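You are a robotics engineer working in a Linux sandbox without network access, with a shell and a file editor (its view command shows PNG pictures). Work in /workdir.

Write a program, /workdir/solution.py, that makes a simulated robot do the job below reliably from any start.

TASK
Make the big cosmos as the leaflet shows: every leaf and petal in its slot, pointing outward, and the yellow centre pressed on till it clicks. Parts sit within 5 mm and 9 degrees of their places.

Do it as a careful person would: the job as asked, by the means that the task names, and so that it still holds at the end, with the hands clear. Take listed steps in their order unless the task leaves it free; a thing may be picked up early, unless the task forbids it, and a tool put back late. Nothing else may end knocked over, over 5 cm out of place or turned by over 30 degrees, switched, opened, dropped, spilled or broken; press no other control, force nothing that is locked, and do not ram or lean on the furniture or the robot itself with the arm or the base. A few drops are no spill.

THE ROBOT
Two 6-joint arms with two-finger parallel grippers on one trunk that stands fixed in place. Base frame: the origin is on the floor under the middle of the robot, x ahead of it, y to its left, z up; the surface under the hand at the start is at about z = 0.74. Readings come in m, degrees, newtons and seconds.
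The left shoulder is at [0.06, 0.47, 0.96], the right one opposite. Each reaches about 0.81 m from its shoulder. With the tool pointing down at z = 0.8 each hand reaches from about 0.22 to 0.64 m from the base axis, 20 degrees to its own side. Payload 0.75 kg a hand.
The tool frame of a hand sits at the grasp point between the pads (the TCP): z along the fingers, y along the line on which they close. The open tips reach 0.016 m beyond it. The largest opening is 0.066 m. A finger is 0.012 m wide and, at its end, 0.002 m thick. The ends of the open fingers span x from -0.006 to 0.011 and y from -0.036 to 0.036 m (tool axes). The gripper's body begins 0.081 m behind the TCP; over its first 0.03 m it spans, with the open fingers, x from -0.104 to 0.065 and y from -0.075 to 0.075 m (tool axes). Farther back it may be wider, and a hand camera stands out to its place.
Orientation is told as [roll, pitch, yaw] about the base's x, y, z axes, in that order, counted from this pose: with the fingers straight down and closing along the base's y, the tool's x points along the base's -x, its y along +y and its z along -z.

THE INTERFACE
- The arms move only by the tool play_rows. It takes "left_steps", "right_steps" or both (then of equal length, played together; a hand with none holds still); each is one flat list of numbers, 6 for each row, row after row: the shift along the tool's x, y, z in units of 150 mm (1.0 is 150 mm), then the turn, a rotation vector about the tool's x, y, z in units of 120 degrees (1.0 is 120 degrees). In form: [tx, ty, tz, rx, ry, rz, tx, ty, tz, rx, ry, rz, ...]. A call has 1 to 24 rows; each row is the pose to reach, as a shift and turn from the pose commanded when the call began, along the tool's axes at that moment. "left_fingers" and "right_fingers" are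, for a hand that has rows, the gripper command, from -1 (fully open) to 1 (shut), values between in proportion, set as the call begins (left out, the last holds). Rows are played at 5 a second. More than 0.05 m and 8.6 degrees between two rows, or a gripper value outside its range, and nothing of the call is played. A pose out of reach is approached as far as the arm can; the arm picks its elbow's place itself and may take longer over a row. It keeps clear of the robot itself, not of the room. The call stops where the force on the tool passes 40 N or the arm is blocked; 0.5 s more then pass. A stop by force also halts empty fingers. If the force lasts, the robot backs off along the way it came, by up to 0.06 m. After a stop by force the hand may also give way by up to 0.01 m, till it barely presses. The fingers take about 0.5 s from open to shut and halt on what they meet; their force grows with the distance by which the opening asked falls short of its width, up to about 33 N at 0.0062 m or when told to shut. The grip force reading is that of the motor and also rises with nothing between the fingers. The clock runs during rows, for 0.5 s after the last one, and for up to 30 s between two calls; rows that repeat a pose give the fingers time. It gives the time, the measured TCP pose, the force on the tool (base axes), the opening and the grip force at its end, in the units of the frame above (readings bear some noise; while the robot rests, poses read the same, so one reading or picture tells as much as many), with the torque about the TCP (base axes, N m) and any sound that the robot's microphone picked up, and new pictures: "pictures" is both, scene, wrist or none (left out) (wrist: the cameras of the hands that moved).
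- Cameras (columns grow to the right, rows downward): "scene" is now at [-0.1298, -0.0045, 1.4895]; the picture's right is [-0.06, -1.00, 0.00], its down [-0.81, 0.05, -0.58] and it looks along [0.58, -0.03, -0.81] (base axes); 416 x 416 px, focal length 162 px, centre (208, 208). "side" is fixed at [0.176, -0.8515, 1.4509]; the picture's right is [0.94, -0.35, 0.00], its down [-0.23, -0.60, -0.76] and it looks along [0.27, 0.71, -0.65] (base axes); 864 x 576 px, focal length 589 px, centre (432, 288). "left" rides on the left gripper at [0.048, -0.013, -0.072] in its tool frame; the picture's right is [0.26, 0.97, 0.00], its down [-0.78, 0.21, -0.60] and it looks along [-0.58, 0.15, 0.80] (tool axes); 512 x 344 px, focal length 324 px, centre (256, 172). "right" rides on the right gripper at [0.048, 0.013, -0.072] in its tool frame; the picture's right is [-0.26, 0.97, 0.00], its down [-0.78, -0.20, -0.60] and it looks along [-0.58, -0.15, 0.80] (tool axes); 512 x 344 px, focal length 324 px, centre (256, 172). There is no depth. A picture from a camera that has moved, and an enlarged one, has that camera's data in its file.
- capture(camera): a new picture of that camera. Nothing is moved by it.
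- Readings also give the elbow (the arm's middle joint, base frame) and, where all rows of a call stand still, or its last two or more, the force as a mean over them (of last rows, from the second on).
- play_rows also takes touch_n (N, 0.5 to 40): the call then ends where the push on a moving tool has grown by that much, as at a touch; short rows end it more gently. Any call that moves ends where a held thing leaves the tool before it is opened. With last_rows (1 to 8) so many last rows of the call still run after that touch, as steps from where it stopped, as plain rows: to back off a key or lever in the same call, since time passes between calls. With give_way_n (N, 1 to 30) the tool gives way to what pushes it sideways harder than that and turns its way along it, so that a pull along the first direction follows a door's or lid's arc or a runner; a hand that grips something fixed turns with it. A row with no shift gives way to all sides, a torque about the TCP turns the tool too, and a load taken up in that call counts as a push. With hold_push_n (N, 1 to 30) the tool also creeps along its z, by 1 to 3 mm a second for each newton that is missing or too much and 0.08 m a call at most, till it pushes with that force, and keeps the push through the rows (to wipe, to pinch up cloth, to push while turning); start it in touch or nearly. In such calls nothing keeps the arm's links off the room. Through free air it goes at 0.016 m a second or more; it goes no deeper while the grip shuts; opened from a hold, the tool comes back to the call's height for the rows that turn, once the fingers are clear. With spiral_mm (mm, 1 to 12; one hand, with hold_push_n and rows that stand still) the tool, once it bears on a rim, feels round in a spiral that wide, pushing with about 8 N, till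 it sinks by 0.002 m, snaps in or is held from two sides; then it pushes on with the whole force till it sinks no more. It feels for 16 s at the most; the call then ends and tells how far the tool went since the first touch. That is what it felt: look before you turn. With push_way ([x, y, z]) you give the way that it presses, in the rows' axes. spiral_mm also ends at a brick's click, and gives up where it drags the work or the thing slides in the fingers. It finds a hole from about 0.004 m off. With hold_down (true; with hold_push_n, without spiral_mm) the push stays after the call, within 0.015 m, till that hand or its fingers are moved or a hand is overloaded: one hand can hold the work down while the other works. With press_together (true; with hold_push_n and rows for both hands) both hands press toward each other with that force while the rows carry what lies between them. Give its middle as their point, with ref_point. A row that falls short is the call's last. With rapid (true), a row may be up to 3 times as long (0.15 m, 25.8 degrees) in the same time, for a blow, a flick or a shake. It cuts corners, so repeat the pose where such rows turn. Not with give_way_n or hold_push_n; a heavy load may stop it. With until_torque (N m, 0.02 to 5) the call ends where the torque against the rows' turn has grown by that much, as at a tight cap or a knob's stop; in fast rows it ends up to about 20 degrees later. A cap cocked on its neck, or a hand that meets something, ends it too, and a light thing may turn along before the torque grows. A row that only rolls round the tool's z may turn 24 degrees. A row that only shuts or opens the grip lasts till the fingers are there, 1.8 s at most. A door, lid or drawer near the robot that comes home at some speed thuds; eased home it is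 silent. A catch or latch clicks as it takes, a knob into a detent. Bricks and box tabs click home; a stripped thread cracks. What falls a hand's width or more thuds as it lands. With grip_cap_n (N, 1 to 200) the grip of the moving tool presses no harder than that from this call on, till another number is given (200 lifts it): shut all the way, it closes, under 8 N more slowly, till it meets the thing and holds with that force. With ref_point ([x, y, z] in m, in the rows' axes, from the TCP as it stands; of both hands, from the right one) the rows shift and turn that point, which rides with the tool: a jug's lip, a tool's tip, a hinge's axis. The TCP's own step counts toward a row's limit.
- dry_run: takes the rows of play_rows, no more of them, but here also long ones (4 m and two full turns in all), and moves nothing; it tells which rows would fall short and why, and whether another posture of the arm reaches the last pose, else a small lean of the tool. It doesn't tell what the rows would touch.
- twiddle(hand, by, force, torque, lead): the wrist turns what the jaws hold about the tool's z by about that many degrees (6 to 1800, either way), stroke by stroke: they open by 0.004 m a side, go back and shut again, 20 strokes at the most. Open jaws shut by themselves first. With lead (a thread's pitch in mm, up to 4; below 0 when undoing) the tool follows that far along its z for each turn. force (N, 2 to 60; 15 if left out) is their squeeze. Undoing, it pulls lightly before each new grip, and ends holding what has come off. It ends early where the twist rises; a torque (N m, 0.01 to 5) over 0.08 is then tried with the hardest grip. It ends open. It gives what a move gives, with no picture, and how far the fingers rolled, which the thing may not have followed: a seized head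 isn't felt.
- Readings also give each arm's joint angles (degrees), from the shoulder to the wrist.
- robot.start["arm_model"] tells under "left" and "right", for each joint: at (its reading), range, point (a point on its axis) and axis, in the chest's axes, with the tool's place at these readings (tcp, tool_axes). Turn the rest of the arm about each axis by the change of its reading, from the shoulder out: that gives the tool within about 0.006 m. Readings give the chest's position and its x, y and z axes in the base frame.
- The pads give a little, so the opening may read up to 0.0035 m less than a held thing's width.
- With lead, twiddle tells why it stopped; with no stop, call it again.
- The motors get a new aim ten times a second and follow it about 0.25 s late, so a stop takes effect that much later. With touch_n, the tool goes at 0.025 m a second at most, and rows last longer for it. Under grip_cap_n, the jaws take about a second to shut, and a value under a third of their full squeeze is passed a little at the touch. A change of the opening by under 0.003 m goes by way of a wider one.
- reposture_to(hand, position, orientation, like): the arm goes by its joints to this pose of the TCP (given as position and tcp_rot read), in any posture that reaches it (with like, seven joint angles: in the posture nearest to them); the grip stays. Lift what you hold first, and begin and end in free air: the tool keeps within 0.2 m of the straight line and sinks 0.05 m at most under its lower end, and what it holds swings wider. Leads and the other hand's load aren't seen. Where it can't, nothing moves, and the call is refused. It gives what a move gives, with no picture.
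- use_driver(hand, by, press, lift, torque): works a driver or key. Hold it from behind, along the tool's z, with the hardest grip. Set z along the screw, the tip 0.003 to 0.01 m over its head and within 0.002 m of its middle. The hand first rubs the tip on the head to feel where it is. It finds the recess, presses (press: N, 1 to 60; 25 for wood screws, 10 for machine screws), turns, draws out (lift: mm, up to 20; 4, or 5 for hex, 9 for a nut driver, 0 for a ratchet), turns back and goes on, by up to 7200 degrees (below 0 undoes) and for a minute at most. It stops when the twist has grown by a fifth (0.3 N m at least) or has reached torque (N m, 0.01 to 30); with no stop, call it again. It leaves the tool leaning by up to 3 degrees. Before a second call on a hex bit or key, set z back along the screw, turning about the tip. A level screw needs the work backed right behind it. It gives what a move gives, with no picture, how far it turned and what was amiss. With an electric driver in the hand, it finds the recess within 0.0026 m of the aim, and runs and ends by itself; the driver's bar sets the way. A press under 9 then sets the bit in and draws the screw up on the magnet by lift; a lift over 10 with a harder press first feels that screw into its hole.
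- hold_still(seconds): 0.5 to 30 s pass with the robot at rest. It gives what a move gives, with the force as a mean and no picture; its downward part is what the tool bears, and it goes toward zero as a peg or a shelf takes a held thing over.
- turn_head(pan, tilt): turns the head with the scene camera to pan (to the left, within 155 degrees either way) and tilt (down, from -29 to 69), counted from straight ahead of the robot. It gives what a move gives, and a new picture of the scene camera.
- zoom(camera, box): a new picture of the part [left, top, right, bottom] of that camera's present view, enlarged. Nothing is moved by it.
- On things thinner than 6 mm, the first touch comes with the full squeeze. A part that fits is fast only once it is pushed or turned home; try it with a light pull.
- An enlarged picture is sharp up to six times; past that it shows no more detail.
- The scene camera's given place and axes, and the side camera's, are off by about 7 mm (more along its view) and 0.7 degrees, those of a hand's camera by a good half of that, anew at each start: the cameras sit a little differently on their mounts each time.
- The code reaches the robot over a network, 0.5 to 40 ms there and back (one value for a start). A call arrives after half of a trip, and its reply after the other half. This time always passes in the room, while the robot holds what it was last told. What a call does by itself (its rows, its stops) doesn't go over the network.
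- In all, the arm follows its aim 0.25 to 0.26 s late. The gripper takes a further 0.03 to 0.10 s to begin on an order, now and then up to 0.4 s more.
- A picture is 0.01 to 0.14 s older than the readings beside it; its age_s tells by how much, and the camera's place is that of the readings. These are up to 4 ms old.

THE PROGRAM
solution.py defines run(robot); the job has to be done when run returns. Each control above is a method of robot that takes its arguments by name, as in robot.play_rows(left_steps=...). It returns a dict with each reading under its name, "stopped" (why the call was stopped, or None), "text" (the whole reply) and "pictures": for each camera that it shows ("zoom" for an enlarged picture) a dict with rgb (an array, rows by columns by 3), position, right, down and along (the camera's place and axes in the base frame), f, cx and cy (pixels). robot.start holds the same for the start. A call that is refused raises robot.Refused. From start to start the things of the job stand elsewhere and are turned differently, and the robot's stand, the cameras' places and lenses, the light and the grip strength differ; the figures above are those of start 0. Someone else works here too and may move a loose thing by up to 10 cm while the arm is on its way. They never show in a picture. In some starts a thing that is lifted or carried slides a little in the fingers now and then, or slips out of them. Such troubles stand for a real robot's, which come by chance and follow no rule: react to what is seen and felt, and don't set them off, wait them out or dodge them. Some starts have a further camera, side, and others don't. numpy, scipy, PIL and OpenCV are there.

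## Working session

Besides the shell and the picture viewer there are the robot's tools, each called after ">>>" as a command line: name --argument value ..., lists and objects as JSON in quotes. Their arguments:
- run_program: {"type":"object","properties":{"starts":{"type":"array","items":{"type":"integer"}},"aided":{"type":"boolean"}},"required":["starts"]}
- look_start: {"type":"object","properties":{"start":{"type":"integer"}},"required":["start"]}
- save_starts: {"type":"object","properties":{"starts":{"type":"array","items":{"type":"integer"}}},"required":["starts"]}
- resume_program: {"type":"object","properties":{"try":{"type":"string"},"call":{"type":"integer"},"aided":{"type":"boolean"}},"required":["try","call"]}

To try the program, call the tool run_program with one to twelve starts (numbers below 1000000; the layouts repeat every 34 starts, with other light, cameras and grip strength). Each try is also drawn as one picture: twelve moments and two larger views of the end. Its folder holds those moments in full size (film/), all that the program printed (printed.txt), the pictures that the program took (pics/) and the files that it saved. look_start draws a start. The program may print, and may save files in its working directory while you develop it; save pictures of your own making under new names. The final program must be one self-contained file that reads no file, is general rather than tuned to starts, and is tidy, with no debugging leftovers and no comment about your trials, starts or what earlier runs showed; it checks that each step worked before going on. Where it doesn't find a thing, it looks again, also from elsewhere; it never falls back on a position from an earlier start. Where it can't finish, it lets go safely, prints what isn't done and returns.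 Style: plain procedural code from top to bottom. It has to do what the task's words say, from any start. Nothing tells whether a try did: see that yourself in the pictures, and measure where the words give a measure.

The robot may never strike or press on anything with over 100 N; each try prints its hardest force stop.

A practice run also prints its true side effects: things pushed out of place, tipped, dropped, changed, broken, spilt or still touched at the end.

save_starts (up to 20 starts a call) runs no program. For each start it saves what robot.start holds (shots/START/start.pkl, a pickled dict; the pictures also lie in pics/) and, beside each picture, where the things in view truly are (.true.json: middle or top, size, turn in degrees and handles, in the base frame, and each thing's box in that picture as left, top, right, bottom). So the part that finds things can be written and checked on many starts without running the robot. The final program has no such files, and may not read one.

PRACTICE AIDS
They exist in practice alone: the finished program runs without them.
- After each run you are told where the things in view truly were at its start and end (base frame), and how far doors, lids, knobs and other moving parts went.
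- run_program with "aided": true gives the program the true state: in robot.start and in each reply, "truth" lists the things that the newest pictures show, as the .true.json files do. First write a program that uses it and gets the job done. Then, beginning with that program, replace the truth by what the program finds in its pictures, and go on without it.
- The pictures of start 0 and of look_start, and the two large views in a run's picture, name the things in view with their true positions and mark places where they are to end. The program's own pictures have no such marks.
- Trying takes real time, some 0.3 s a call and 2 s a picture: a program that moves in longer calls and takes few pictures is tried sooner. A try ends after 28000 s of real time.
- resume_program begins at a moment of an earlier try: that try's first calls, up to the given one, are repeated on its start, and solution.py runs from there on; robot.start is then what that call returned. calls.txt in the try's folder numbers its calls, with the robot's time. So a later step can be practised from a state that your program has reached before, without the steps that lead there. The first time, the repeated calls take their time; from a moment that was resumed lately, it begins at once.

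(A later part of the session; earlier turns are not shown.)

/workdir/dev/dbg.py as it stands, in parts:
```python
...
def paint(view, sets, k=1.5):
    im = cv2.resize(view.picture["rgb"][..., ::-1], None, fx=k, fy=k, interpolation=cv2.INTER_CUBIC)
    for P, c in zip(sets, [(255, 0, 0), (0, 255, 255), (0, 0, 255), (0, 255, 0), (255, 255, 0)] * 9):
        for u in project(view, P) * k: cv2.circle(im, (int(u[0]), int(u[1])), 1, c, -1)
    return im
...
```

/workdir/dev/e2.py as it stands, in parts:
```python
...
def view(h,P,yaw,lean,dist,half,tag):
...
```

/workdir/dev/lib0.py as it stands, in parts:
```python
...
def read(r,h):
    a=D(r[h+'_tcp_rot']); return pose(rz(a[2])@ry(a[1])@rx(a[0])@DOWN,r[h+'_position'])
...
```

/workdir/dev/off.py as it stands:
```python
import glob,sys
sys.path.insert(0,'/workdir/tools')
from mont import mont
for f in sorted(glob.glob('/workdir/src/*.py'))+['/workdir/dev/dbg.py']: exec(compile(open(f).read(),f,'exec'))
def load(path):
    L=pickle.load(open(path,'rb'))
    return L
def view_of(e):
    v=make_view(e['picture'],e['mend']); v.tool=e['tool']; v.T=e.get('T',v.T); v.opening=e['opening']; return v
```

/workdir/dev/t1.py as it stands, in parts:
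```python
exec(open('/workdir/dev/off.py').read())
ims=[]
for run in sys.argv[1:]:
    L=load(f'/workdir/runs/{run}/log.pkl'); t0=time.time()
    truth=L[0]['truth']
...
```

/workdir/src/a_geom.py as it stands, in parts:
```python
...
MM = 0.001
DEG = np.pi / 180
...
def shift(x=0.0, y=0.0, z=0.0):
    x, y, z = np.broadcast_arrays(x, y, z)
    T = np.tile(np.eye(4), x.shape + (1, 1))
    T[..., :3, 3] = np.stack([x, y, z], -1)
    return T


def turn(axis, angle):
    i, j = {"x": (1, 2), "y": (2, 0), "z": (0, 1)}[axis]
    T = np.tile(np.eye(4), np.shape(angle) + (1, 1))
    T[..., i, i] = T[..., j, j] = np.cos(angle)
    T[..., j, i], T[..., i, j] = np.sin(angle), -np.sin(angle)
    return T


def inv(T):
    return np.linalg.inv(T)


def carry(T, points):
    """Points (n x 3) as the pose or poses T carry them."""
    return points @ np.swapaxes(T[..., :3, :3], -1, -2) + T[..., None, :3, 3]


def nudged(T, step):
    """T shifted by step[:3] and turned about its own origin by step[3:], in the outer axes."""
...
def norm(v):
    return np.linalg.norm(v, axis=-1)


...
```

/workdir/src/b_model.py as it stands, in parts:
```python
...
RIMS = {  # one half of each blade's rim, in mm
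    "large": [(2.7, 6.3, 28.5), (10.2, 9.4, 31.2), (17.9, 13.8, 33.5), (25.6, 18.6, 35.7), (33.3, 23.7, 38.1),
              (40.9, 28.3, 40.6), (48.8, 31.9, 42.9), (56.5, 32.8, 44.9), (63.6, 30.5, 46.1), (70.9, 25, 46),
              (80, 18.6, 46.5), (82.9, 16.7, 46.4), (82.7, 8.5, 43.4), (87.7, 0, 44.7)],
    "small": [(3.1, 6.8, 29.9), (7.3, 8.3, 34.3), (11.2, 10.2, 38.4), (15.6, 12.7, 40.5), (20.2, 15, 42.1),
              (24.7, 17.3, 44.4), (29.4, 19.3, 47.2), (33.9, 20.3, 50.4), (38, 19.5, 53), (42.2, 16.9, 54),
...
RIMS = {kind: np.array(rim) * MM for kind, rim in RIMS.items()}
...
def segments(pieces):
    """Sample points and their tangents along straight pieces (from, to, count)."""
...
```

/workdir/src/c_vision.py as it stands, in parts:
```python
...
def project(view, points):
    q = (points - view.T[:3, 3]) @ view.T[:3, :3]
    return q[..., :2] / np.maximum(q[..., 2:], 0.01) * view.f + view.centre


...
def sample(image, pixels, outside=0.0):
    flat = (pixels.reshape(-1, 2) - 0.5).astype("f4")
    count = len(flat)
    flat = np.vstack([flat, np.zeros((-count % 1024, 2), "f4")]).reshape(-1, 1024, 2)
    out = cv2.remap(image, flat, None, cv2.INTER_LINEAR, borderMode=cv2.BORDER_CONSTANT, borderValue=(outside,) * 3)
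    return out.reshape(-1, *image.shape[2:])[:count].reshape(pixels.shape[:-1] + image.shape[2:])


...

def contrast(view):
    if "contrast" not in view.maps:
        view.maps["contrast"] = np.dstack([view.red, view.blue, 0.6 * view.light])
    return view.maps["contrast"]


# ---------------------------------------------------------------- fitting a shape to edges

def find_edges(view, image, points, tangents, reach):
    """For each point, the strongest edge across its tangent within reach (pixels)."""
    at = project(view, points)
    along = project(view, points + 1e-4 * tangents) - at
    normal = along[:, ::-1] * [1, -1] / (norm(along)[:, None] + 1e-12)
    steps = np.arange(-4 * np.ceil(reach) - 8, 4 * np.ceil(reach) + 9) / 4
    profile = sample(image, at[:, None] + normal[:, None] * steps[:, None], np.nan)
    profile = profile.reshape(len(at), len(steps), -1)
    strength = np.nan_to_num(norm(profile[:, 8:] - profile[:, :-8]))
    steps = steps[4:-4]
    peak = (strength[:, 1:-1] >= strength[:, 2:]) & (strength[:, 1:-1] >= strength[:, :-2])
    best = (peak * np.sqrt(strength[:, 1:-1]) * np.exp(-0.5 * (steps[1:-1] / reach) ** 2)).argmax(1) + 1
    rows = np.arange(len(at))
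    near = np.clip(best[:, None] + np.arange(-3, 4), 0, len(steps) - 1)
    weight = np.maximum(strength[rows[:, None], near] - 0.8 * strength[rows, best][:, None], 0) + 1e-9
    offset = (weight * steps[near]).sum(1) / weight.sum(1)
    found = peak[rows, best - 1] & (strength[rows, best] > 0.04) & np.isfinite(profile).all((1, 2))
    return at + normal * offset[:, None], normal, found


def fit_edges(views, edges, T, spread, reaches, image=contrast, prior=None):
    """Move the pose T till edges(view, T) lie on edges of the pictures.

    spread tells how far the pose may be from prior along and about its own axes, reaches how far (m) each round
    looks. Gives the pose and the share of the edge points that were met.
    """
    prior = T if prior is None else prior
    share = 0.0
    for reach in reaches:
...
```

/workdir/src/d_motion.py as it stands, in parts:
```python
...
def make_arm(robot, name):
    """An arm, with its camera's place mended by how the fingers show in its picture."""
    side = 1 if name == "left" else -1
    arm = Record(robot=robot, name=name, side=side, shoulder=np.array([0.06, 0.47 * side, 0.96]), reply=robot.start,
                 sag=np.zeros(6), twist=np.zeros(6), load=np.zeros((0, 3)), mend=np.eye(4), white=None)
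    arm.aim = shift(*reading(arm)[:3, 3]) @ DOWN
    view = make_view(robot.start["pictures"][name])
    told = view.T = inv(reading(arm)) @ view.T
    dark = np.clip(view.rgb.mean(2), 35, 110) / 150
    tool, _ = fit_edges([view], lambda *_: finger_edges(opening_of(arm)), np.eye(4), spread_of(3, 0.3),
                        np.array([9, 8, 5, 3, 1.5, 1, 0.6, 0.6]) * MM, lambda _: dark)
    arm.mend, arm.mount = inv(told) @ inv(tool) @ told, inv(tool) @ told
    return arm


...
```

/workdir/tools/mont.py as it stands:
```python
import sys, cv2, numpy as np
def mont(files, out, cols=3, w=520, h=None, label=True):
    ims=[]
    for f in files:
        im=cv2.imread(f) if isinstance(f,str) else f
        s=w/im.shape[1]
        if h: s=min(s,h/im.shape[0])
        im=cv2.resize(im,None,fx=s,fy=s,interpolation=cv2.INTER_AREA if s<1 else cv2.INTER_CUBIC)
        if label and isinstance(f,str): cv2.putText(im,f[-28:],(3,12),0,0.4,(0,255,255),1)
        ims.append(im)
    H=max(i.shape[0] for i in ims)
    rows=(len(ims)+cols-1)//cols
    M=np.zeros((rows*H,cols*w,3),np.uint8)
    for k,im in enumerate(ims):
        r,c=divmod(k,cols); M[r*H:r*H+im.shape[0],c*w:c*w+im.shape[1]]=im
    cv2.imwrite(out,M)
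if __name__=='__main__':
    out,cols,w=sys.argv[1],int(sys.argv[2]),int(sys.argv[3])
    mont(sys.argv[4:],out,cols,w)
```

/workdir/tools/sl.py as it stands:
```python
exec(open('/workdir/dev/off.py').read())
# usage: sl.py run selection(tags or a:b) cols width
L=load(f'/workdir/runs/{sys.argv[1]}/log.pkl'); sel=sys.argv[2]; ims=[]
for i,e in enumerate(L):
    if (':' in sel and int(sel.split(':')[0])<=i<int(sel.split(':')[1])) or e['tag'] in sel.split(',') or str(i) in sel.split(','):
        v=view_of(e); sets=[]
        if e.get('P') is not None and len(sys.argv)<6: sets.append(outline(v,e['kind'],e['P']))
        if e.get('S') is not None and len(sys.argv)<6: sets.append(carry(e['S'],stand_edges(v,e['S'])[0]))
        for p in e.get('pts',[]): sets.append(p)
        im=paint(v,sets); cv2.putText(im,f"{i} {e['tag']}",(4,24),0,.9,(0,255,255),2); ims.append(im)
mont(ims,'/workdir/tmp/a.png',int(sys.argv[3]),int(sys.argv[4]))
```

View /workdir/tmp/b.png

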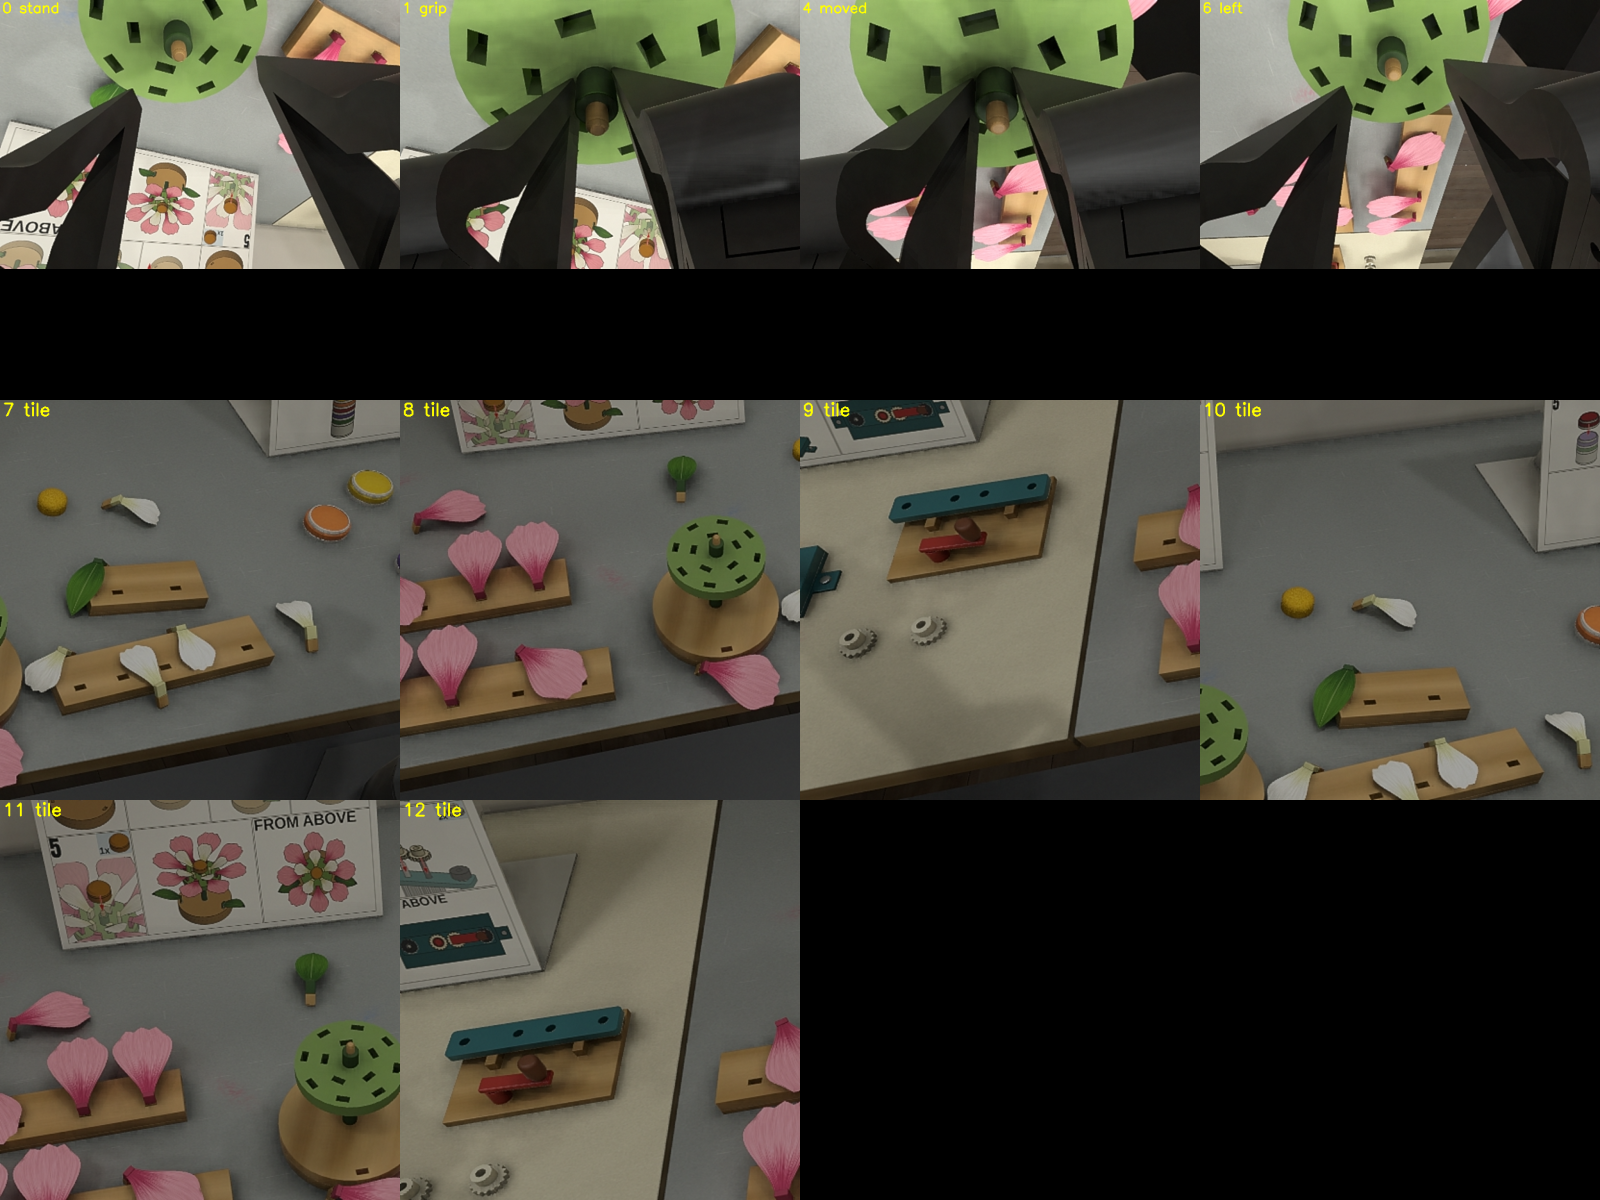

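View /workdir/tmp/a.png

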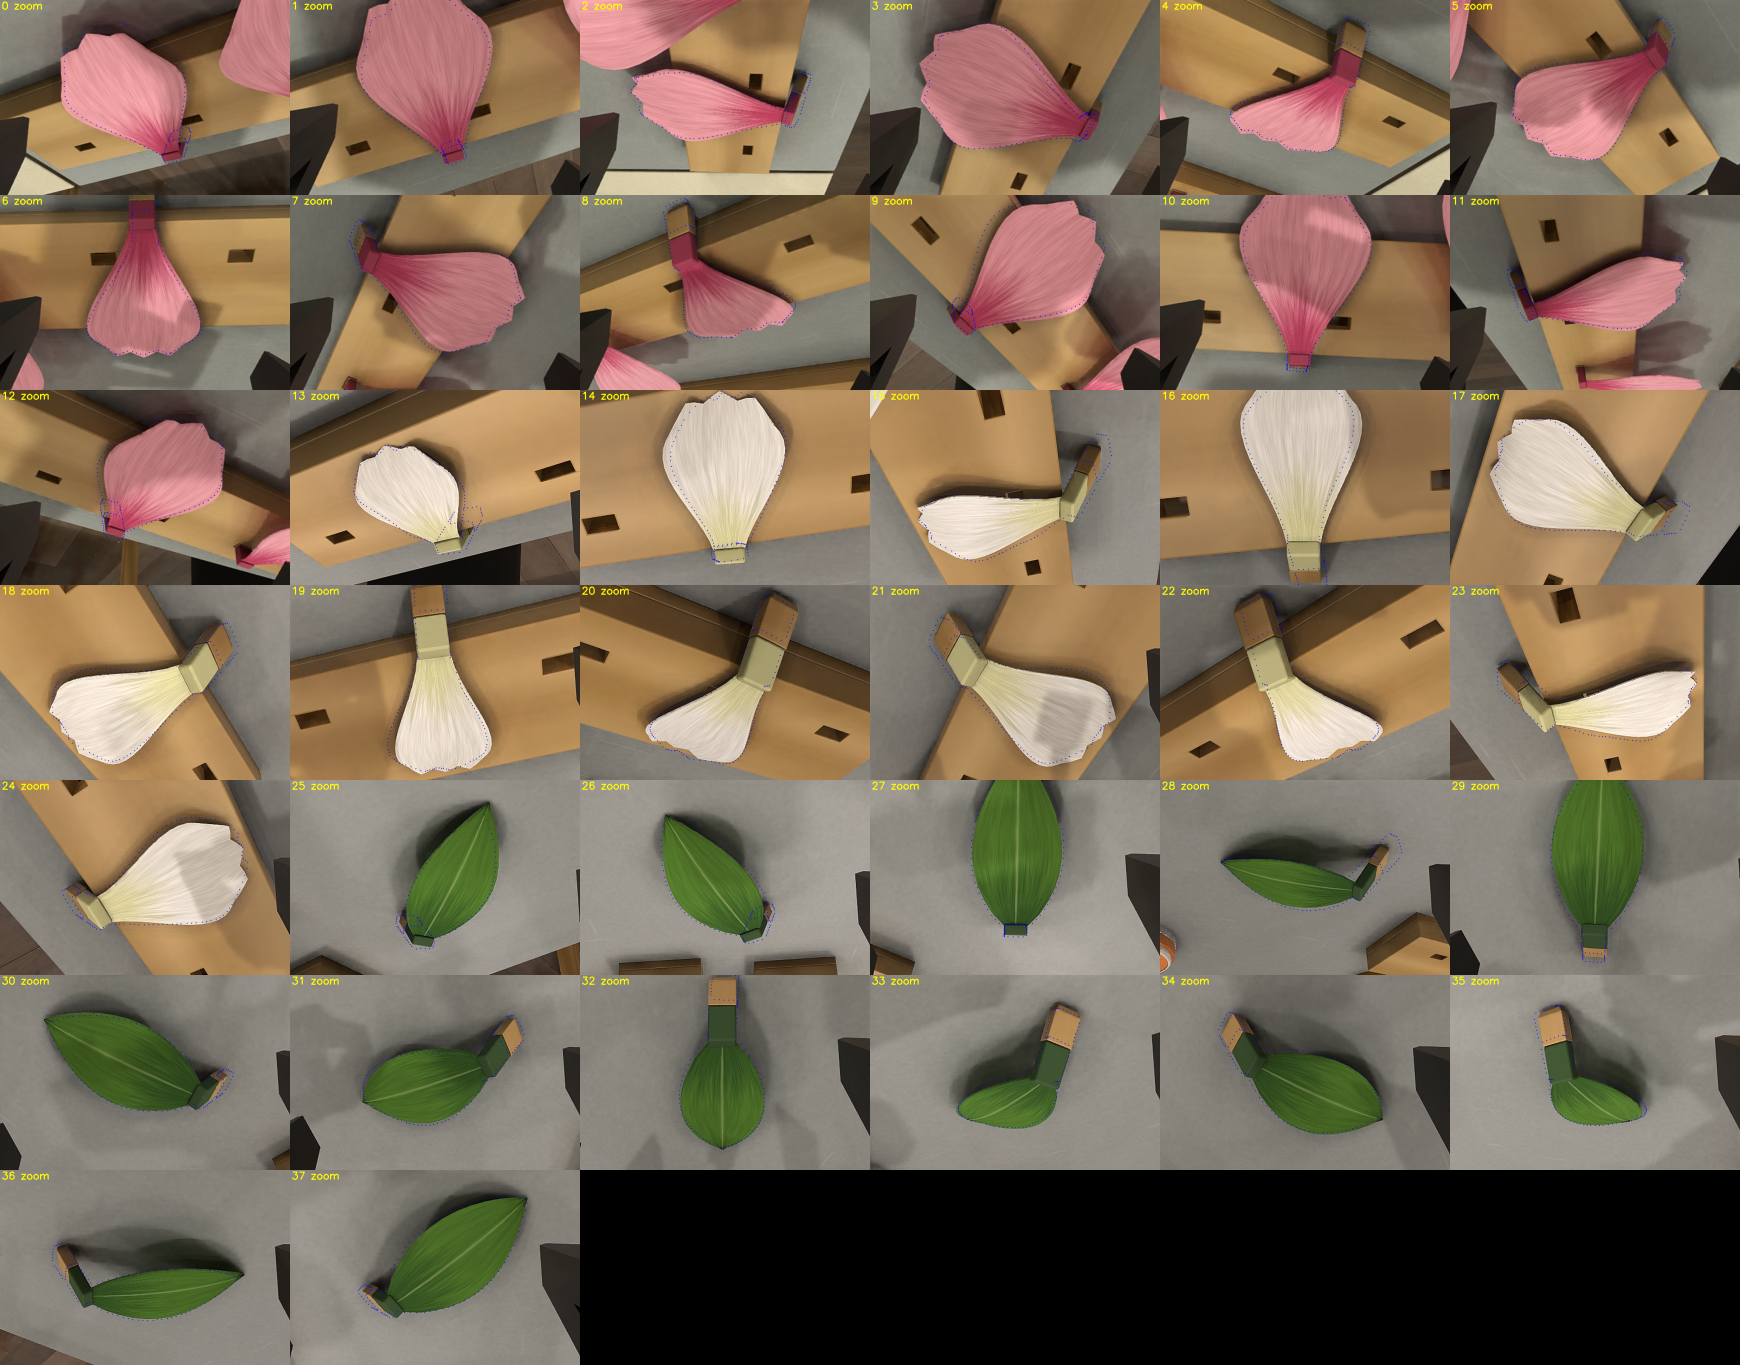

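```bash
cd /workdir; python tools/sl.py 012_start0 15,20,28,33,8,14 3 640 x
```

```text
(no output)
```

View /workdir/tmp/a.png

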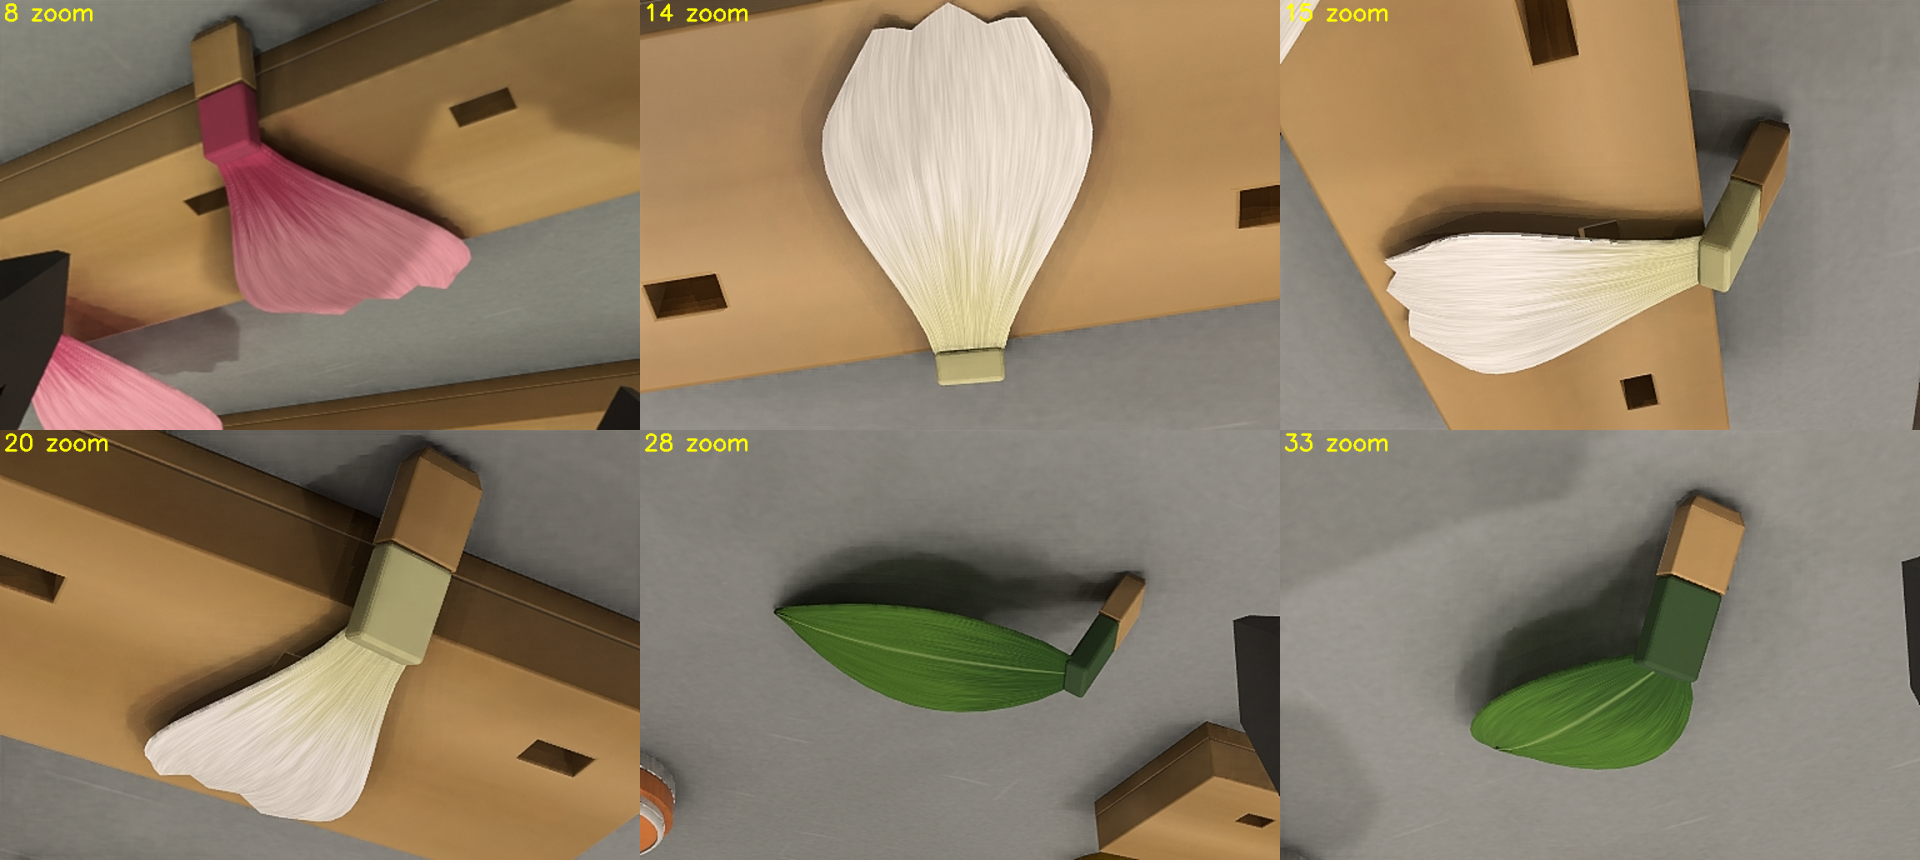

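```bash
cd /workdir; cat > dev/cal8.py <<'E'
exec(open('/workdir/dev/off.py').read())
from scipy.optimize import least_squares
from scipy.sparse import lil_matrix
np.set_printoptions(precision=2)
# shape: tab hx,hy,top,chamfer height,inset ; collar cx,cy,top ; rim
TIP={'large':[(71.5,24.5,46.5),(83,16.5,47),(84,11.5,46),(83,8,45),(88,0,44.7)],'small':[(43,15.5,54),(50,10.2,55.5),(50.3,7,55.4),(49.5,4.6,54.5),(52.5,0,54.5)],'leaf':[]}
rims={k:np.array(list(RIMS[k][:9]/MM)+TIP[k] if TIP[k] else RIMS[k]/MM) for k in RIMS}
rims['small'][:,1]*=.97
for k in rims: rims[k][0]=(2.7,5.5,29.5)
rib=np.array([(4,0,29.),(15,0,35),(27,0,41),(40,0,46.5),(53,0,50.5),(66,0,53)])
box=np.array([2.8,5.8,14,3,1.3,2.5,5.5,30.])
RR=.8
def model(kind,box,rim,rib,eye):
    hx,hy,top,zc,ic,cx,cy,ct=box; P=[]
    sg=[(1,1),(-1,1),(-1,-1),(1,-1)]; facing=[eye[1]>5.6,eye[0]<-2.7,eye[1]<-5.6,eye[0]>2.7]
    d=eye[:2]/norm(eye[:2])
    for i,(c,e) in enumerate(zip(sg,sg[1:]+sg[:1])):
        if facing[i]!=facing[i-1]:
            n=np.array([-d[1],d[0]]); n=n*np.sign(n@np.array(c)*1. if abs(n@(np.array(c)*[2,5]))<1e-9 else n@(np.array(c)*[2,5]))
            q=np.array(c)*[cx-RR,cy-RR]+RR*n
            P+=[((*q,top+1),(*q,ct-1.5),6),((c[0]*hx,c[1]*hy,zc+.5),(c[0]*hx,c[1]*hy,top-.5),6)]
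        if facing[i]:
            P+=[((c[0]*hx*.9,c[1]*hy*.9,top),(e[0]*hx*.9,e[1]*hy*.9,top),4)] if 0 else []
            a,b=np.array([c[0]*hx,c[1]*hy]),np.array([e[0]*hx,e[1]*hy])
            m=(np.array(c)+e)/2; steep=(eye[:2]@m-abs(m)@[2.8,5.8])/eye[2]
            if steep<.33: P+=[((*a,zc),(*b,zc),5)]
            elif steep>.6: P+=[((*(a-ic*np.array(c)),0),(*(b-ic*np.array(e)),0),5)]
            mid=np.array([c[0]*(hx+cx)/2,c[1]*(hy+cy)/2]),np.array([e[0]*(hx+cx)/2,e[1]*(hy+cy)/2])
            P+=[((*mid[0],top),(*mid[1],top),5)]
        elif i!=3:
            m=(np.array(c)+e)/2; u=np.array([eye[:2]@m,eye[2]-30]); u/=norm(u); n=np.array([u[1],-u[0]])
            o=m*(RR*n[0]-RR); z=ct-RR+RR*n[1]
            P+=[((c[0]*cx*(1-.15*(m[0]==0))+o[0],c[1]*cy*(1-.15*(m[1]==0))+o[1],z),(e[0]*cx*(1-.15*(m[0]==0))+o[0],e[1]*cy*(1-.15*(m[1]==0))+o[1],z),4)]
    nb=sum(p[2] for p in P)
    for r in (rim,rim*[1,-1,1]): P+=[(a,b,4) for a,b in zip(r,r[1:])]
    nr=sum(p[2] for p in P)
    if kind=='leaf': P+=[(a,b,3) for a,b in zip(rib,rib[1:])]
    p,t=segments(P); return p*MM,t,nb,nr
def visible(v,kind,T,p,nb):
    poly=project(v,carry(T,np.vstack([rims[kind],(rims[kind]*[1,-1,1])[::-1]])*MM)).astype('f4'); eye=(inv(T)@v.T)[:3,3]
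    u=project(v,carry(T,p)); ok=np.ones(len(p),bool)
    if eye[0]>-.05*eye[2]:
        ok[:nb]=[cv2.pointPolygonTest(poly,tuple(map(float,q)),True)<-3 or pp[2]>.029 for q,pp in zip(u[:nb],p[:nb])]
    return ok
def ridge(v,pts,tan,reach):
    at=project(v,pts); al=project(v,pts+1e-4*tan)-at; n=al[:,::-1]*[1,-1]/norm(al)[:,None]; st=np.arange(-4*reach,4*reach+1)/4
    pr=sample(v.light,at[:,None]+n[:,None]*st[:,None])-sample(cv2.GaussianBlur(v.light,(0,0),4),at[:,None]+n[:,None]*st[:,None]); k=pr.argmax(1)
    return at+n*st[k][:,None],n,pr.max(1)>.08
V=[]
for run in ('012_start0','012_start4'):
    for e in load(f'/workdir/runs/{run}/log.pkl'):
        v=view_of(e); v.tool=None; V.append(Record(v=v,kind=e['kind'],T=e['P'],run=run))
def matches(o,reach):
    eye=(inv(o.T)@o.v.T)[:3,3]/MM; p,t,nb,nr=model(o.kind,box,rims[o.kind],rib,eye); sc=o.v.f/norm(eye)
    tg,n,f=find_edges(o.v,contrast(o.v),carry(o.T,p),t@o.T[:3,:3].T,max(reach*sc,1.5))
    if nr<len(p): tg[nr:],n[nr:],f[nr:]=ridge(o.v,carry(o.T,p[nr:]),t[nr:]@o.T[:3,:3].T,max(int(reach*sc*1.5),3))
    o.eye,o.tg,o.n,o.f,o.sc=eye,tg,n,f&visible(o.v,o.kind,o.T,p,nb),sc
def res(o,T,box,rim,rib):
    p=model(o.kind,box,rim,rib,o.eye)[0]
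    return ((project(o.v,carry(T,p))-o.tg)*o.n).sum(-1)/o.sc*o.f
def posefit(o,reaches):
    for r in reaches:
        matches(o,r); p=model(o.kind,box,rims[o.kind],rib,o.eye)[0]; C=shift(.025,0,.03)
        f=lambda x:np.r_[((project(o.v,carry(o.T@C@nudged(np.eye(4),x*np.repeat([MM,DEG],3))@inv(C),p))-o.tg)*o.n).sum(-1)/o.sc*o.f,x*.01]
        x=least_squares(f,np.zeros(6),loss='cauchy',f_scale=r/3,max_nfev=8).x; o.T=o.T@C@nudged(np.eye(4),x*np.repeat([MM,DEG],3))@inv(C)
    return (abs(f(x)[:-6][o.f])<.25).mean()
for o in V:
    T0=o.T; best=(-1,None)
    for dy,dx in ((0,0),(7,0),(-7,0),(0,7),(0,-7)):
        o.T=T0@shift(.03,0,.04)@turn('y',dy*DEG)@turn('x',dx*DEG)@shift(-.03,0,-.04); s=posefit(o,(3,2,1.2,.8))
        if s>best[0]: best=(s,o.T)
    o.T=best[1]
K=list(rims); BB={'large':(91,64,47),'small':(55,40,56),'leaf':(80,40,54)}
for it,reach in enumerate((1.2,1,.8,.6,.5,.4,.4,.3)):
    for o in V: matches(o,reach)
    x0=np.r_[box,np.concatenate([rims[k].ravel() for k in K]),rib.ravel()]; ns=len(x0)
    def unpack(x):
        i=8; R={}
        for k in K: R[k]=x[i:i+rims[k].size].reshape(-1,3); i+=rims[k].size
        return x[:8],R,x[i:ns].reshape(-1,3)
    # Gauss-Newton with Schur-free dense normal equations
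    for inner in range(2):
        N=ns+6*len(V); A=np.zeros((N,N)); g=np.zeros(N); b,R,rb=unpack(x0)
        for j,o in enumerate(V):
            r0=res(o,o.T,b,R[o.kind],rb); w=o.f/(1+(r0/(reach/3))**2)**1.5/.15**2
            i0=8+sum(rims[k].size for k in K[:K.index(o.kind)]); idx=list(range(8))+list(range(i0,i0+rims[o.kind].size))+(list(range(ns-rib.size,ns)) if o.kind=='leaf' else [])
            J=[]
            for i in idx:
                x=x0.copy(); x[i]+=1e-3; b1,R1,rb1=unpack(x); J.append((res(o,o.T,b1,R1[o.kind],rb1)-r0)/1e-3)
            for i in range(6): J.append((res(o,o.T@nudged(np.eye(4),np.eye(6)[i]*1e-3*(MM if i<3 else DEG)),b,R[o.kind],rb)-r0)/1e-3)
            J=np.array(J); idx=np.array(idx+list(range(ns+6*j,ns+6*j+6))); A[np.ix_(idx,idx)]+=(J*w)@J.T; g[idx]+=(J*w)@r0
        A+=np.diag(np.r_[np.ones(8)*1,np.ones(ns-8)*4,np.ones(N-ns)*.01])
        def fix(coef,val,wt):
            c=np.zeros(N)
            for i,a in coef: c[i]=a
            A[:]+=wt*np.outer(c,c); g[:]+=wt*c*(c[:ns]@x0-val)
        i=8
        for k in K:
            n=len(rims[k]); fix([(i+3*n-3,1),(0,1)],BB[k][0],100); fix([(i+3*n-2,1)],0,1e4); i+=3*n
        for q in range(len(rib)): fix([(ns-rib.size+3*q+1,1)],0,1e4)
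        fix([(2,1)],14,1e4)
        d=-np.linalg.solve(A,g); x0=x0+d[:ns]
        for j,o in enumerate(V): o.T=o.T@nudged(np.eye(4),d[ns+6*j:ns+6*j+6]*np.repeat([MM,DEG],3))
    box,rims,rib=unpack(x0); print(it,box,[np.mean([(abs(res(o,o.T,box,rims[k],rib)[o.f])<.2).mean() for o in V if o.kind==k]).round(2) for k in K])
for k in K: print(k,[tuple(map(float,r)) for r in rims[k].round(1)],rims[k].max(0)*[1,2,1]+[box[0],0,0])
print(rib.round(1).tolist())
ims=[]
for o in V[:38:3]:
    p=model(o.kind,box,rims[o.kind],rib,o.eye)[0]; ims.append(paint(o.v,[carry(o.T,p[o.f])],1))
mont(ims[:12],'/workdir/tmp/a.png',4,480)
pickle.dump((box,rims,rib,[o.T for o in V]),open('/workdir/dev/cal8.pkl','wb'))
E
time python dev/cal8.py
```

```text
0 [ 2.83  5.82 14.01  2.5   0.68  2.64  5.71 29.47] [np.float64(0.69), np.float64(0.56), np.float64(0.62)]
1 [ 2.86  5.87 14.01  1.88  0.39  2.7   5.83 28.93] [np.float64(0.76), np.float64(0.66), np.float64(0.68)]
2 [ 2.89  5.89 14.    1.52  0.26  2.75  5.88 28.56] [np.float64(0.81), np.float64(0.77), np.float64(0.72)]
3 [ 2.9   5.9  14.    1.18  0.21  2.79  5.9  28.4 ] [np.float64(0.84), np.float64(0.82), np.float64(0.75)]
4 [ 2.91  5.92 14.    1.04  0.11  2.81  5.9  28.3 ] [np.float64(0.86), np.float64(0.85), np.float64(0.76)]
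5 [ 2.92  5.93 14.    0.99  0.06  2.82  5.9  28.26] [np.float64(0.87), np.float64(0.88), np.float64(0.76)]
6 [ 2.92  5.93 14.    0.97  0.03  2.82  5.9  28.23] [np.float64(0.86), np.float64(0.89), np.float64(0.76)]
7 [ 2.92  5.93 14.    0.94  0.02  2.82  5.9  28.22] [np.float64(0.86), np.float64(0.88), np.float64(0.76)]
large [(3.2, 6.5, 26.1), (9.1, 8.4, 28.2), (16.6, 12.4, 30.7), (25.3, 18.0, 33.7), (34.4, 24.1, 36.8), (42.1, 28.6, 39.3), (50.1, 31.9, 41.6), (57.0, 32.7, 43.3), (62.9, 31.2, 44.3), (71.6, 24.6, 44.4), (82.9, 17.1, 44.7), (83.5, 12.7, 43.1), (83.0, 8.5, 41.6), (88.2, 0.0, 42.8)] [91.09 65.31 44.7 ]
small [(3.6, 6.4, 27.9), (7.4, 7.7, 31.1), (13.0, 10.6, 35.6), (16.3, 12.6, 38.1), (21.0, 15.3, 41.6), (25.0, 17.5, 44.4), (29.1, 19.2, 47.1), (33.5, 19.9, 49.6), (37.4, 19.1, 51.4), (44.6, 14.0, 52.8), (49.0, 10.7, 53.2), (49.2, 8.0, 52.2), (48.9, 5.3, 51.3), (52.0, -0.0, 52.0)] [54.88 39.75 53.24]
leaf [(2.2, 6.3, 28.9), (8.7, 12.2, 32.4), (17.2, 17.0, 36.8), (25.8, 19.7, 40.7), (33.1, 20.4, 43.6), (39.3, 20.0, 45.7), (45.8, 18.6, 47.4), (53.0, 15.9, 49.0), (61.6, 11.4, 50.1), (69.7, 6.0, 50.2), (77.1, -0.0, 50.1)] [79.98 40.86 50.17]
[[3.7, 0.0, 29.7], [15.0, -0.0, 34.9], [27.3, -0.0, 39.6], [40.3, -0.0, 44.1], [53.8, -0.0, 47.6], [66.6, -0.0, 50.1]]
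real	3m35.472s
user	4m5.817s
sys	0m1.267s
```

View /workdir/tmp/a.png

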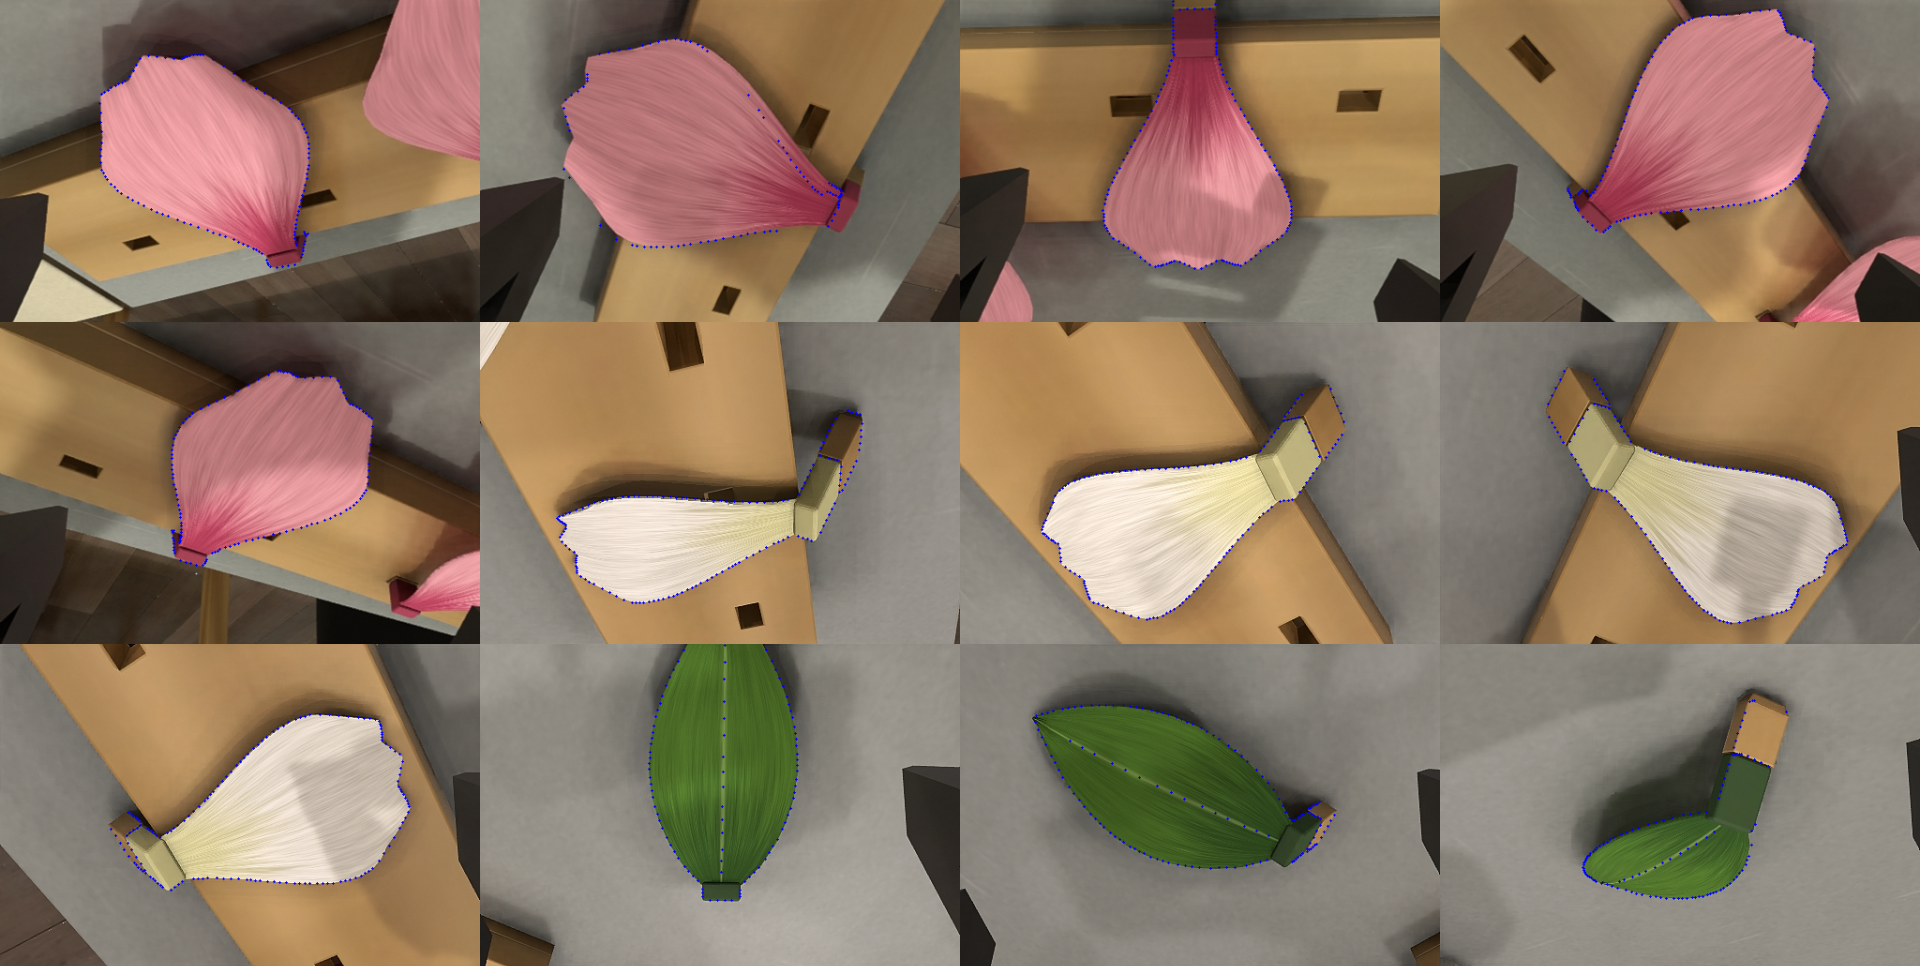

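```bash
cd /workdir; python - <<'E'
s=open('src/c_vision.py').read()
a=s.index('def contrast(view):'); b=s.index('# ---------------------------------------------------------------- fitting a shape')
s=s[:a]+'''def contrast(view):
    return view.rgb


'''+s[b:]
a=s.index('def find_edges('); b=s.index('def fit_edges(')
s=s[:a]+'''def find_edges(view, image, points, tangents, reach):
    """For each point, the strongest edge across its tangent within reach (pixels)."""
    def change(values):
        step = values[:, 8:] - values[:, :-8]
        return np.nan_to_num(norm(step - 0.7 * step.mean(-1, keepdims=True)))

    at = project(view, points)
    along = project(view, points + 1e-4 * tangents) - at
    normal = along[:, ::-1] * [1, -1] / (norm(along)[:, None] + 1e-12)
    steps = np.arange(-4 * np.ceil(reach) - 12, 4 * np.ceil(reach) + 13) / 4
    profile = sample(image, at[:, None] + normal[:, None] * steps[:, None], np.nan)
    strength, steps, rows = change(np.log(profile + 8)), steps[4:-4], np.arange(len(at))
    peak = (strength[:, 5:-5] >= strength[:, 6:-4]) & (strength[:, 5:-5] >= strength[:, 4:-6])
    best = (peak * np.sqrt(strength[:, 5:-5]) * np.exp(-0.5 * (steps[5:-5] / reach) ** 2)).argmax(1) + 5
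    near = best[:, None] + np.arange(-5, 6)
    slope = change(profile)[rows[:, None], near]
    weight = np.maximum(slope - 0.75 * slope.max(1, keepdims=True), 0) + 1e-9
    offset = (weight * steps[near]).sum(1) / weight.sum(1)
    found = peak[rows, best - 5] & (strength[rows, best] > 0.035) & np.isfinite(profile).all((1, 2))
    return at + normal * offset[:, None], normal, found


'''+s[b:]
open('src/c_vision.py','w').write(s)
s=open('src/d_motion.py').read()
s=s.replace("dark = np.clip(view.rgb.mean(2), 35, 110) / 150","dark = np.clip(view.rgb.mean(2), 35, 110)[..., None].repeat(3, 2)")
open('src/d_motion.py','w').write(s)
s=open('dev/cal8.py').read()
s=s.replace("box=np.array([2.8,5.8,14,3,1.3,2.5,5.5,30.])\nRR=.8","box,rims,rib,TT=pickle.load(open('/workdir/dev/cal8.pkl','rb')); Z=np.array([0,0,3.]); rims={k:r+Z for k,r in rims.items()}; rib=rib+Z; box=np.array([2.95,5.95,17,4,1.5,2.9,5.9,31.2,0.]); RR=1.")
s=s.replace("hx,hy,top,zc,ic,cx,cy,ct=box","hx,hy,top,zc,ic,cx,cy,ct,z0=box").replace("if steep<.33:","if steep<.3 or 1:").replace("elif steep>.6: P+=[((*(a-ic*np.array(c)),0),(*(b-ic*np.array(e)),0),5)]","if steep>.7: P+=[((*(a-ic*np.array(c)),z0),(*(b-ic*np.array(e)),z0),5)]")
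s=s.replace("P+=[((*q,top+1),(*q,ct-1.5),6),","P+=[((c[0]*(hx-ic),c[1]*(hy-ic),z0),(c[0]*hx,c[1]*hy,zc),3)]*int(eye[2]<1.1*norm(eye[:2]))+[((*q,top+1.5),(*q,ct-1.5),6),")
s=s.replace("for o in V:\n    T0=o.T;","for o,T1 in zip(V,TT):\n    T0=o.T; o.T=T1@shift(0,0,-.003)\n    if posefit(o,(1,.6))>.72: continue\n   ")
s=s.replace("i=8;","i=9;").replace("x[:8]","x[:9]").replace("i0=8+","i0=9+").replace("range(8)","range(9)").replace("np.ones(8)*1,np.ones(ns-8)","np.ones(9)*1,np.ones(ns-9)").replace("        i=8\n","        i=9\n").replace("fix([(2,1)],14,1e4)","fix([(2,1)],17,1e4)")
s=s.replace("(1.2,1,.8,.6,.5,.4,.4,.3)","(.8,.6,.5,.4,.4,.3)").replace("range(2):\n        N=","range(1):\n        N=").replace("    for o in V: matches(o,reach)\n","    for o in V: matches(o,reach)\n    if it==2: V=[o for o in V if (abs(res(o,o.T,box,rims[o.kind],rib)[o.f])<.2).mean()>.7]; print(len(V))\n")
s=s.replace("open('/workdir/dev/cal8.pkl','wb')","open('/workdir/dev/cal9.pkl','wb')").replace("for o in V[:38:3]:","for o in [o for o in V if o.eye[0]<0 and o.eye[2]<1.1*norm(o.eye[:2])][::2]:").replace("ims[:12]","ims[:8]")
open('dev/cal9.py','w').write(s)
E
time python dev/cal9.py
```

```text
0 [ 2.92  5.93 17.    3.96  1.51  2.89  5.93 31.07  0.02] [np.float64(0.93), np.float64(0.88), np.float64(0.74)]
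1 [ 2.92  5.93 17.    3.95  1.5   2.89  5.94 31.01  0.02] [np.float64(0.94), np.float64(0.89), np.float64(0.76)]
59
2 [ 2.92  5.93 17.    3.95  1.46  2.9   5.94 30.97  0.04] [np.float64(0.96), np.float64(0.95), np.float64(0.9)]
3 [ 2.92  5.93 17.    3.94  1.42  2.9   5.94 30.95  0.06] [np.float64(0.95), np.float64(0.95), np.float64(0.9)]
4 [ 2.92  5.93 17.    3.93  1.39  2.9   5.95 30.93  0.08] [np.float64(0.96), np.float64(0.95), np.float64(0.91)]
5 [ 2.92  5.93 17.    3.91  1.38  2.9   5.95 30.9   0.08] [np.float64(0.95), np.float64(0.95), np.float64(0.9)]
large [(3.1, 6.4, 29.3), (9.2, 8.4, 31.4), (16.2, 12.1, 33.7), (24.6, 17.4, 36.5), (35.0, 24.3, 40.0), (42.4, 28.6, 42.4), (50.5, 31.9, 44.8), (57.1, 32.6, 46.3), (62.8, 31.2, 47.3), (71.8, 24.4, 47.4), (83.0, 17.1, 47.7), (83.5, 12.8, 46.1), (83.0, 8.6, 44.6), (88.2, 0.0, 45.8)] [91.15 65.17 47.65]
small [(3.6, 6.5, 30.8), (6.6, 7.4, 33.4), (12.3, 10.2, 38.0), (16.3, 12.7, 41.2), (21.0, 15.4, 44.7), (25.1, 17.7, 47.7), (29.4, 19.4, 50.6), (33.7, 19.9, 53.0), (37.5, 19.0, 54.8), (45.3, 13.4, 56.3), (48.8, 10.7, 56.7), (49.1, 8.0, 55.6), (48.8, 5.4, 54.6), (51.9, -0.0, 55.4)] [54.81 39.84 56.66]
leaf [(2.2, 6.4, 31.9), (8.5, 12.2, 35.5), (17.0, 17.0, 39.8), (25.9, 19.8, 44.0), (33.1, 20.5, 46.9), (39.4, 20.1, 49.1), (45.6, 18.7, 50.8), (52.5, 16.1, 52.4), (61.1, 11.7, 53.5), (69.4, 6.2, 53.7), (77.0, -0.0, 53.7)] [79.97 41.01 53.73]
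[[3.6, 0.0, 32.8], [14.8, -0.0, 37.9], [27.3, -0.0, 42.8], [40.0, -0.0, 47.2], [53.8, -0.0, 50.8], [66.5, -0.0, 53.3]]
real	1m11.871s
user	1m29.192s
sys	0m0.728s
```

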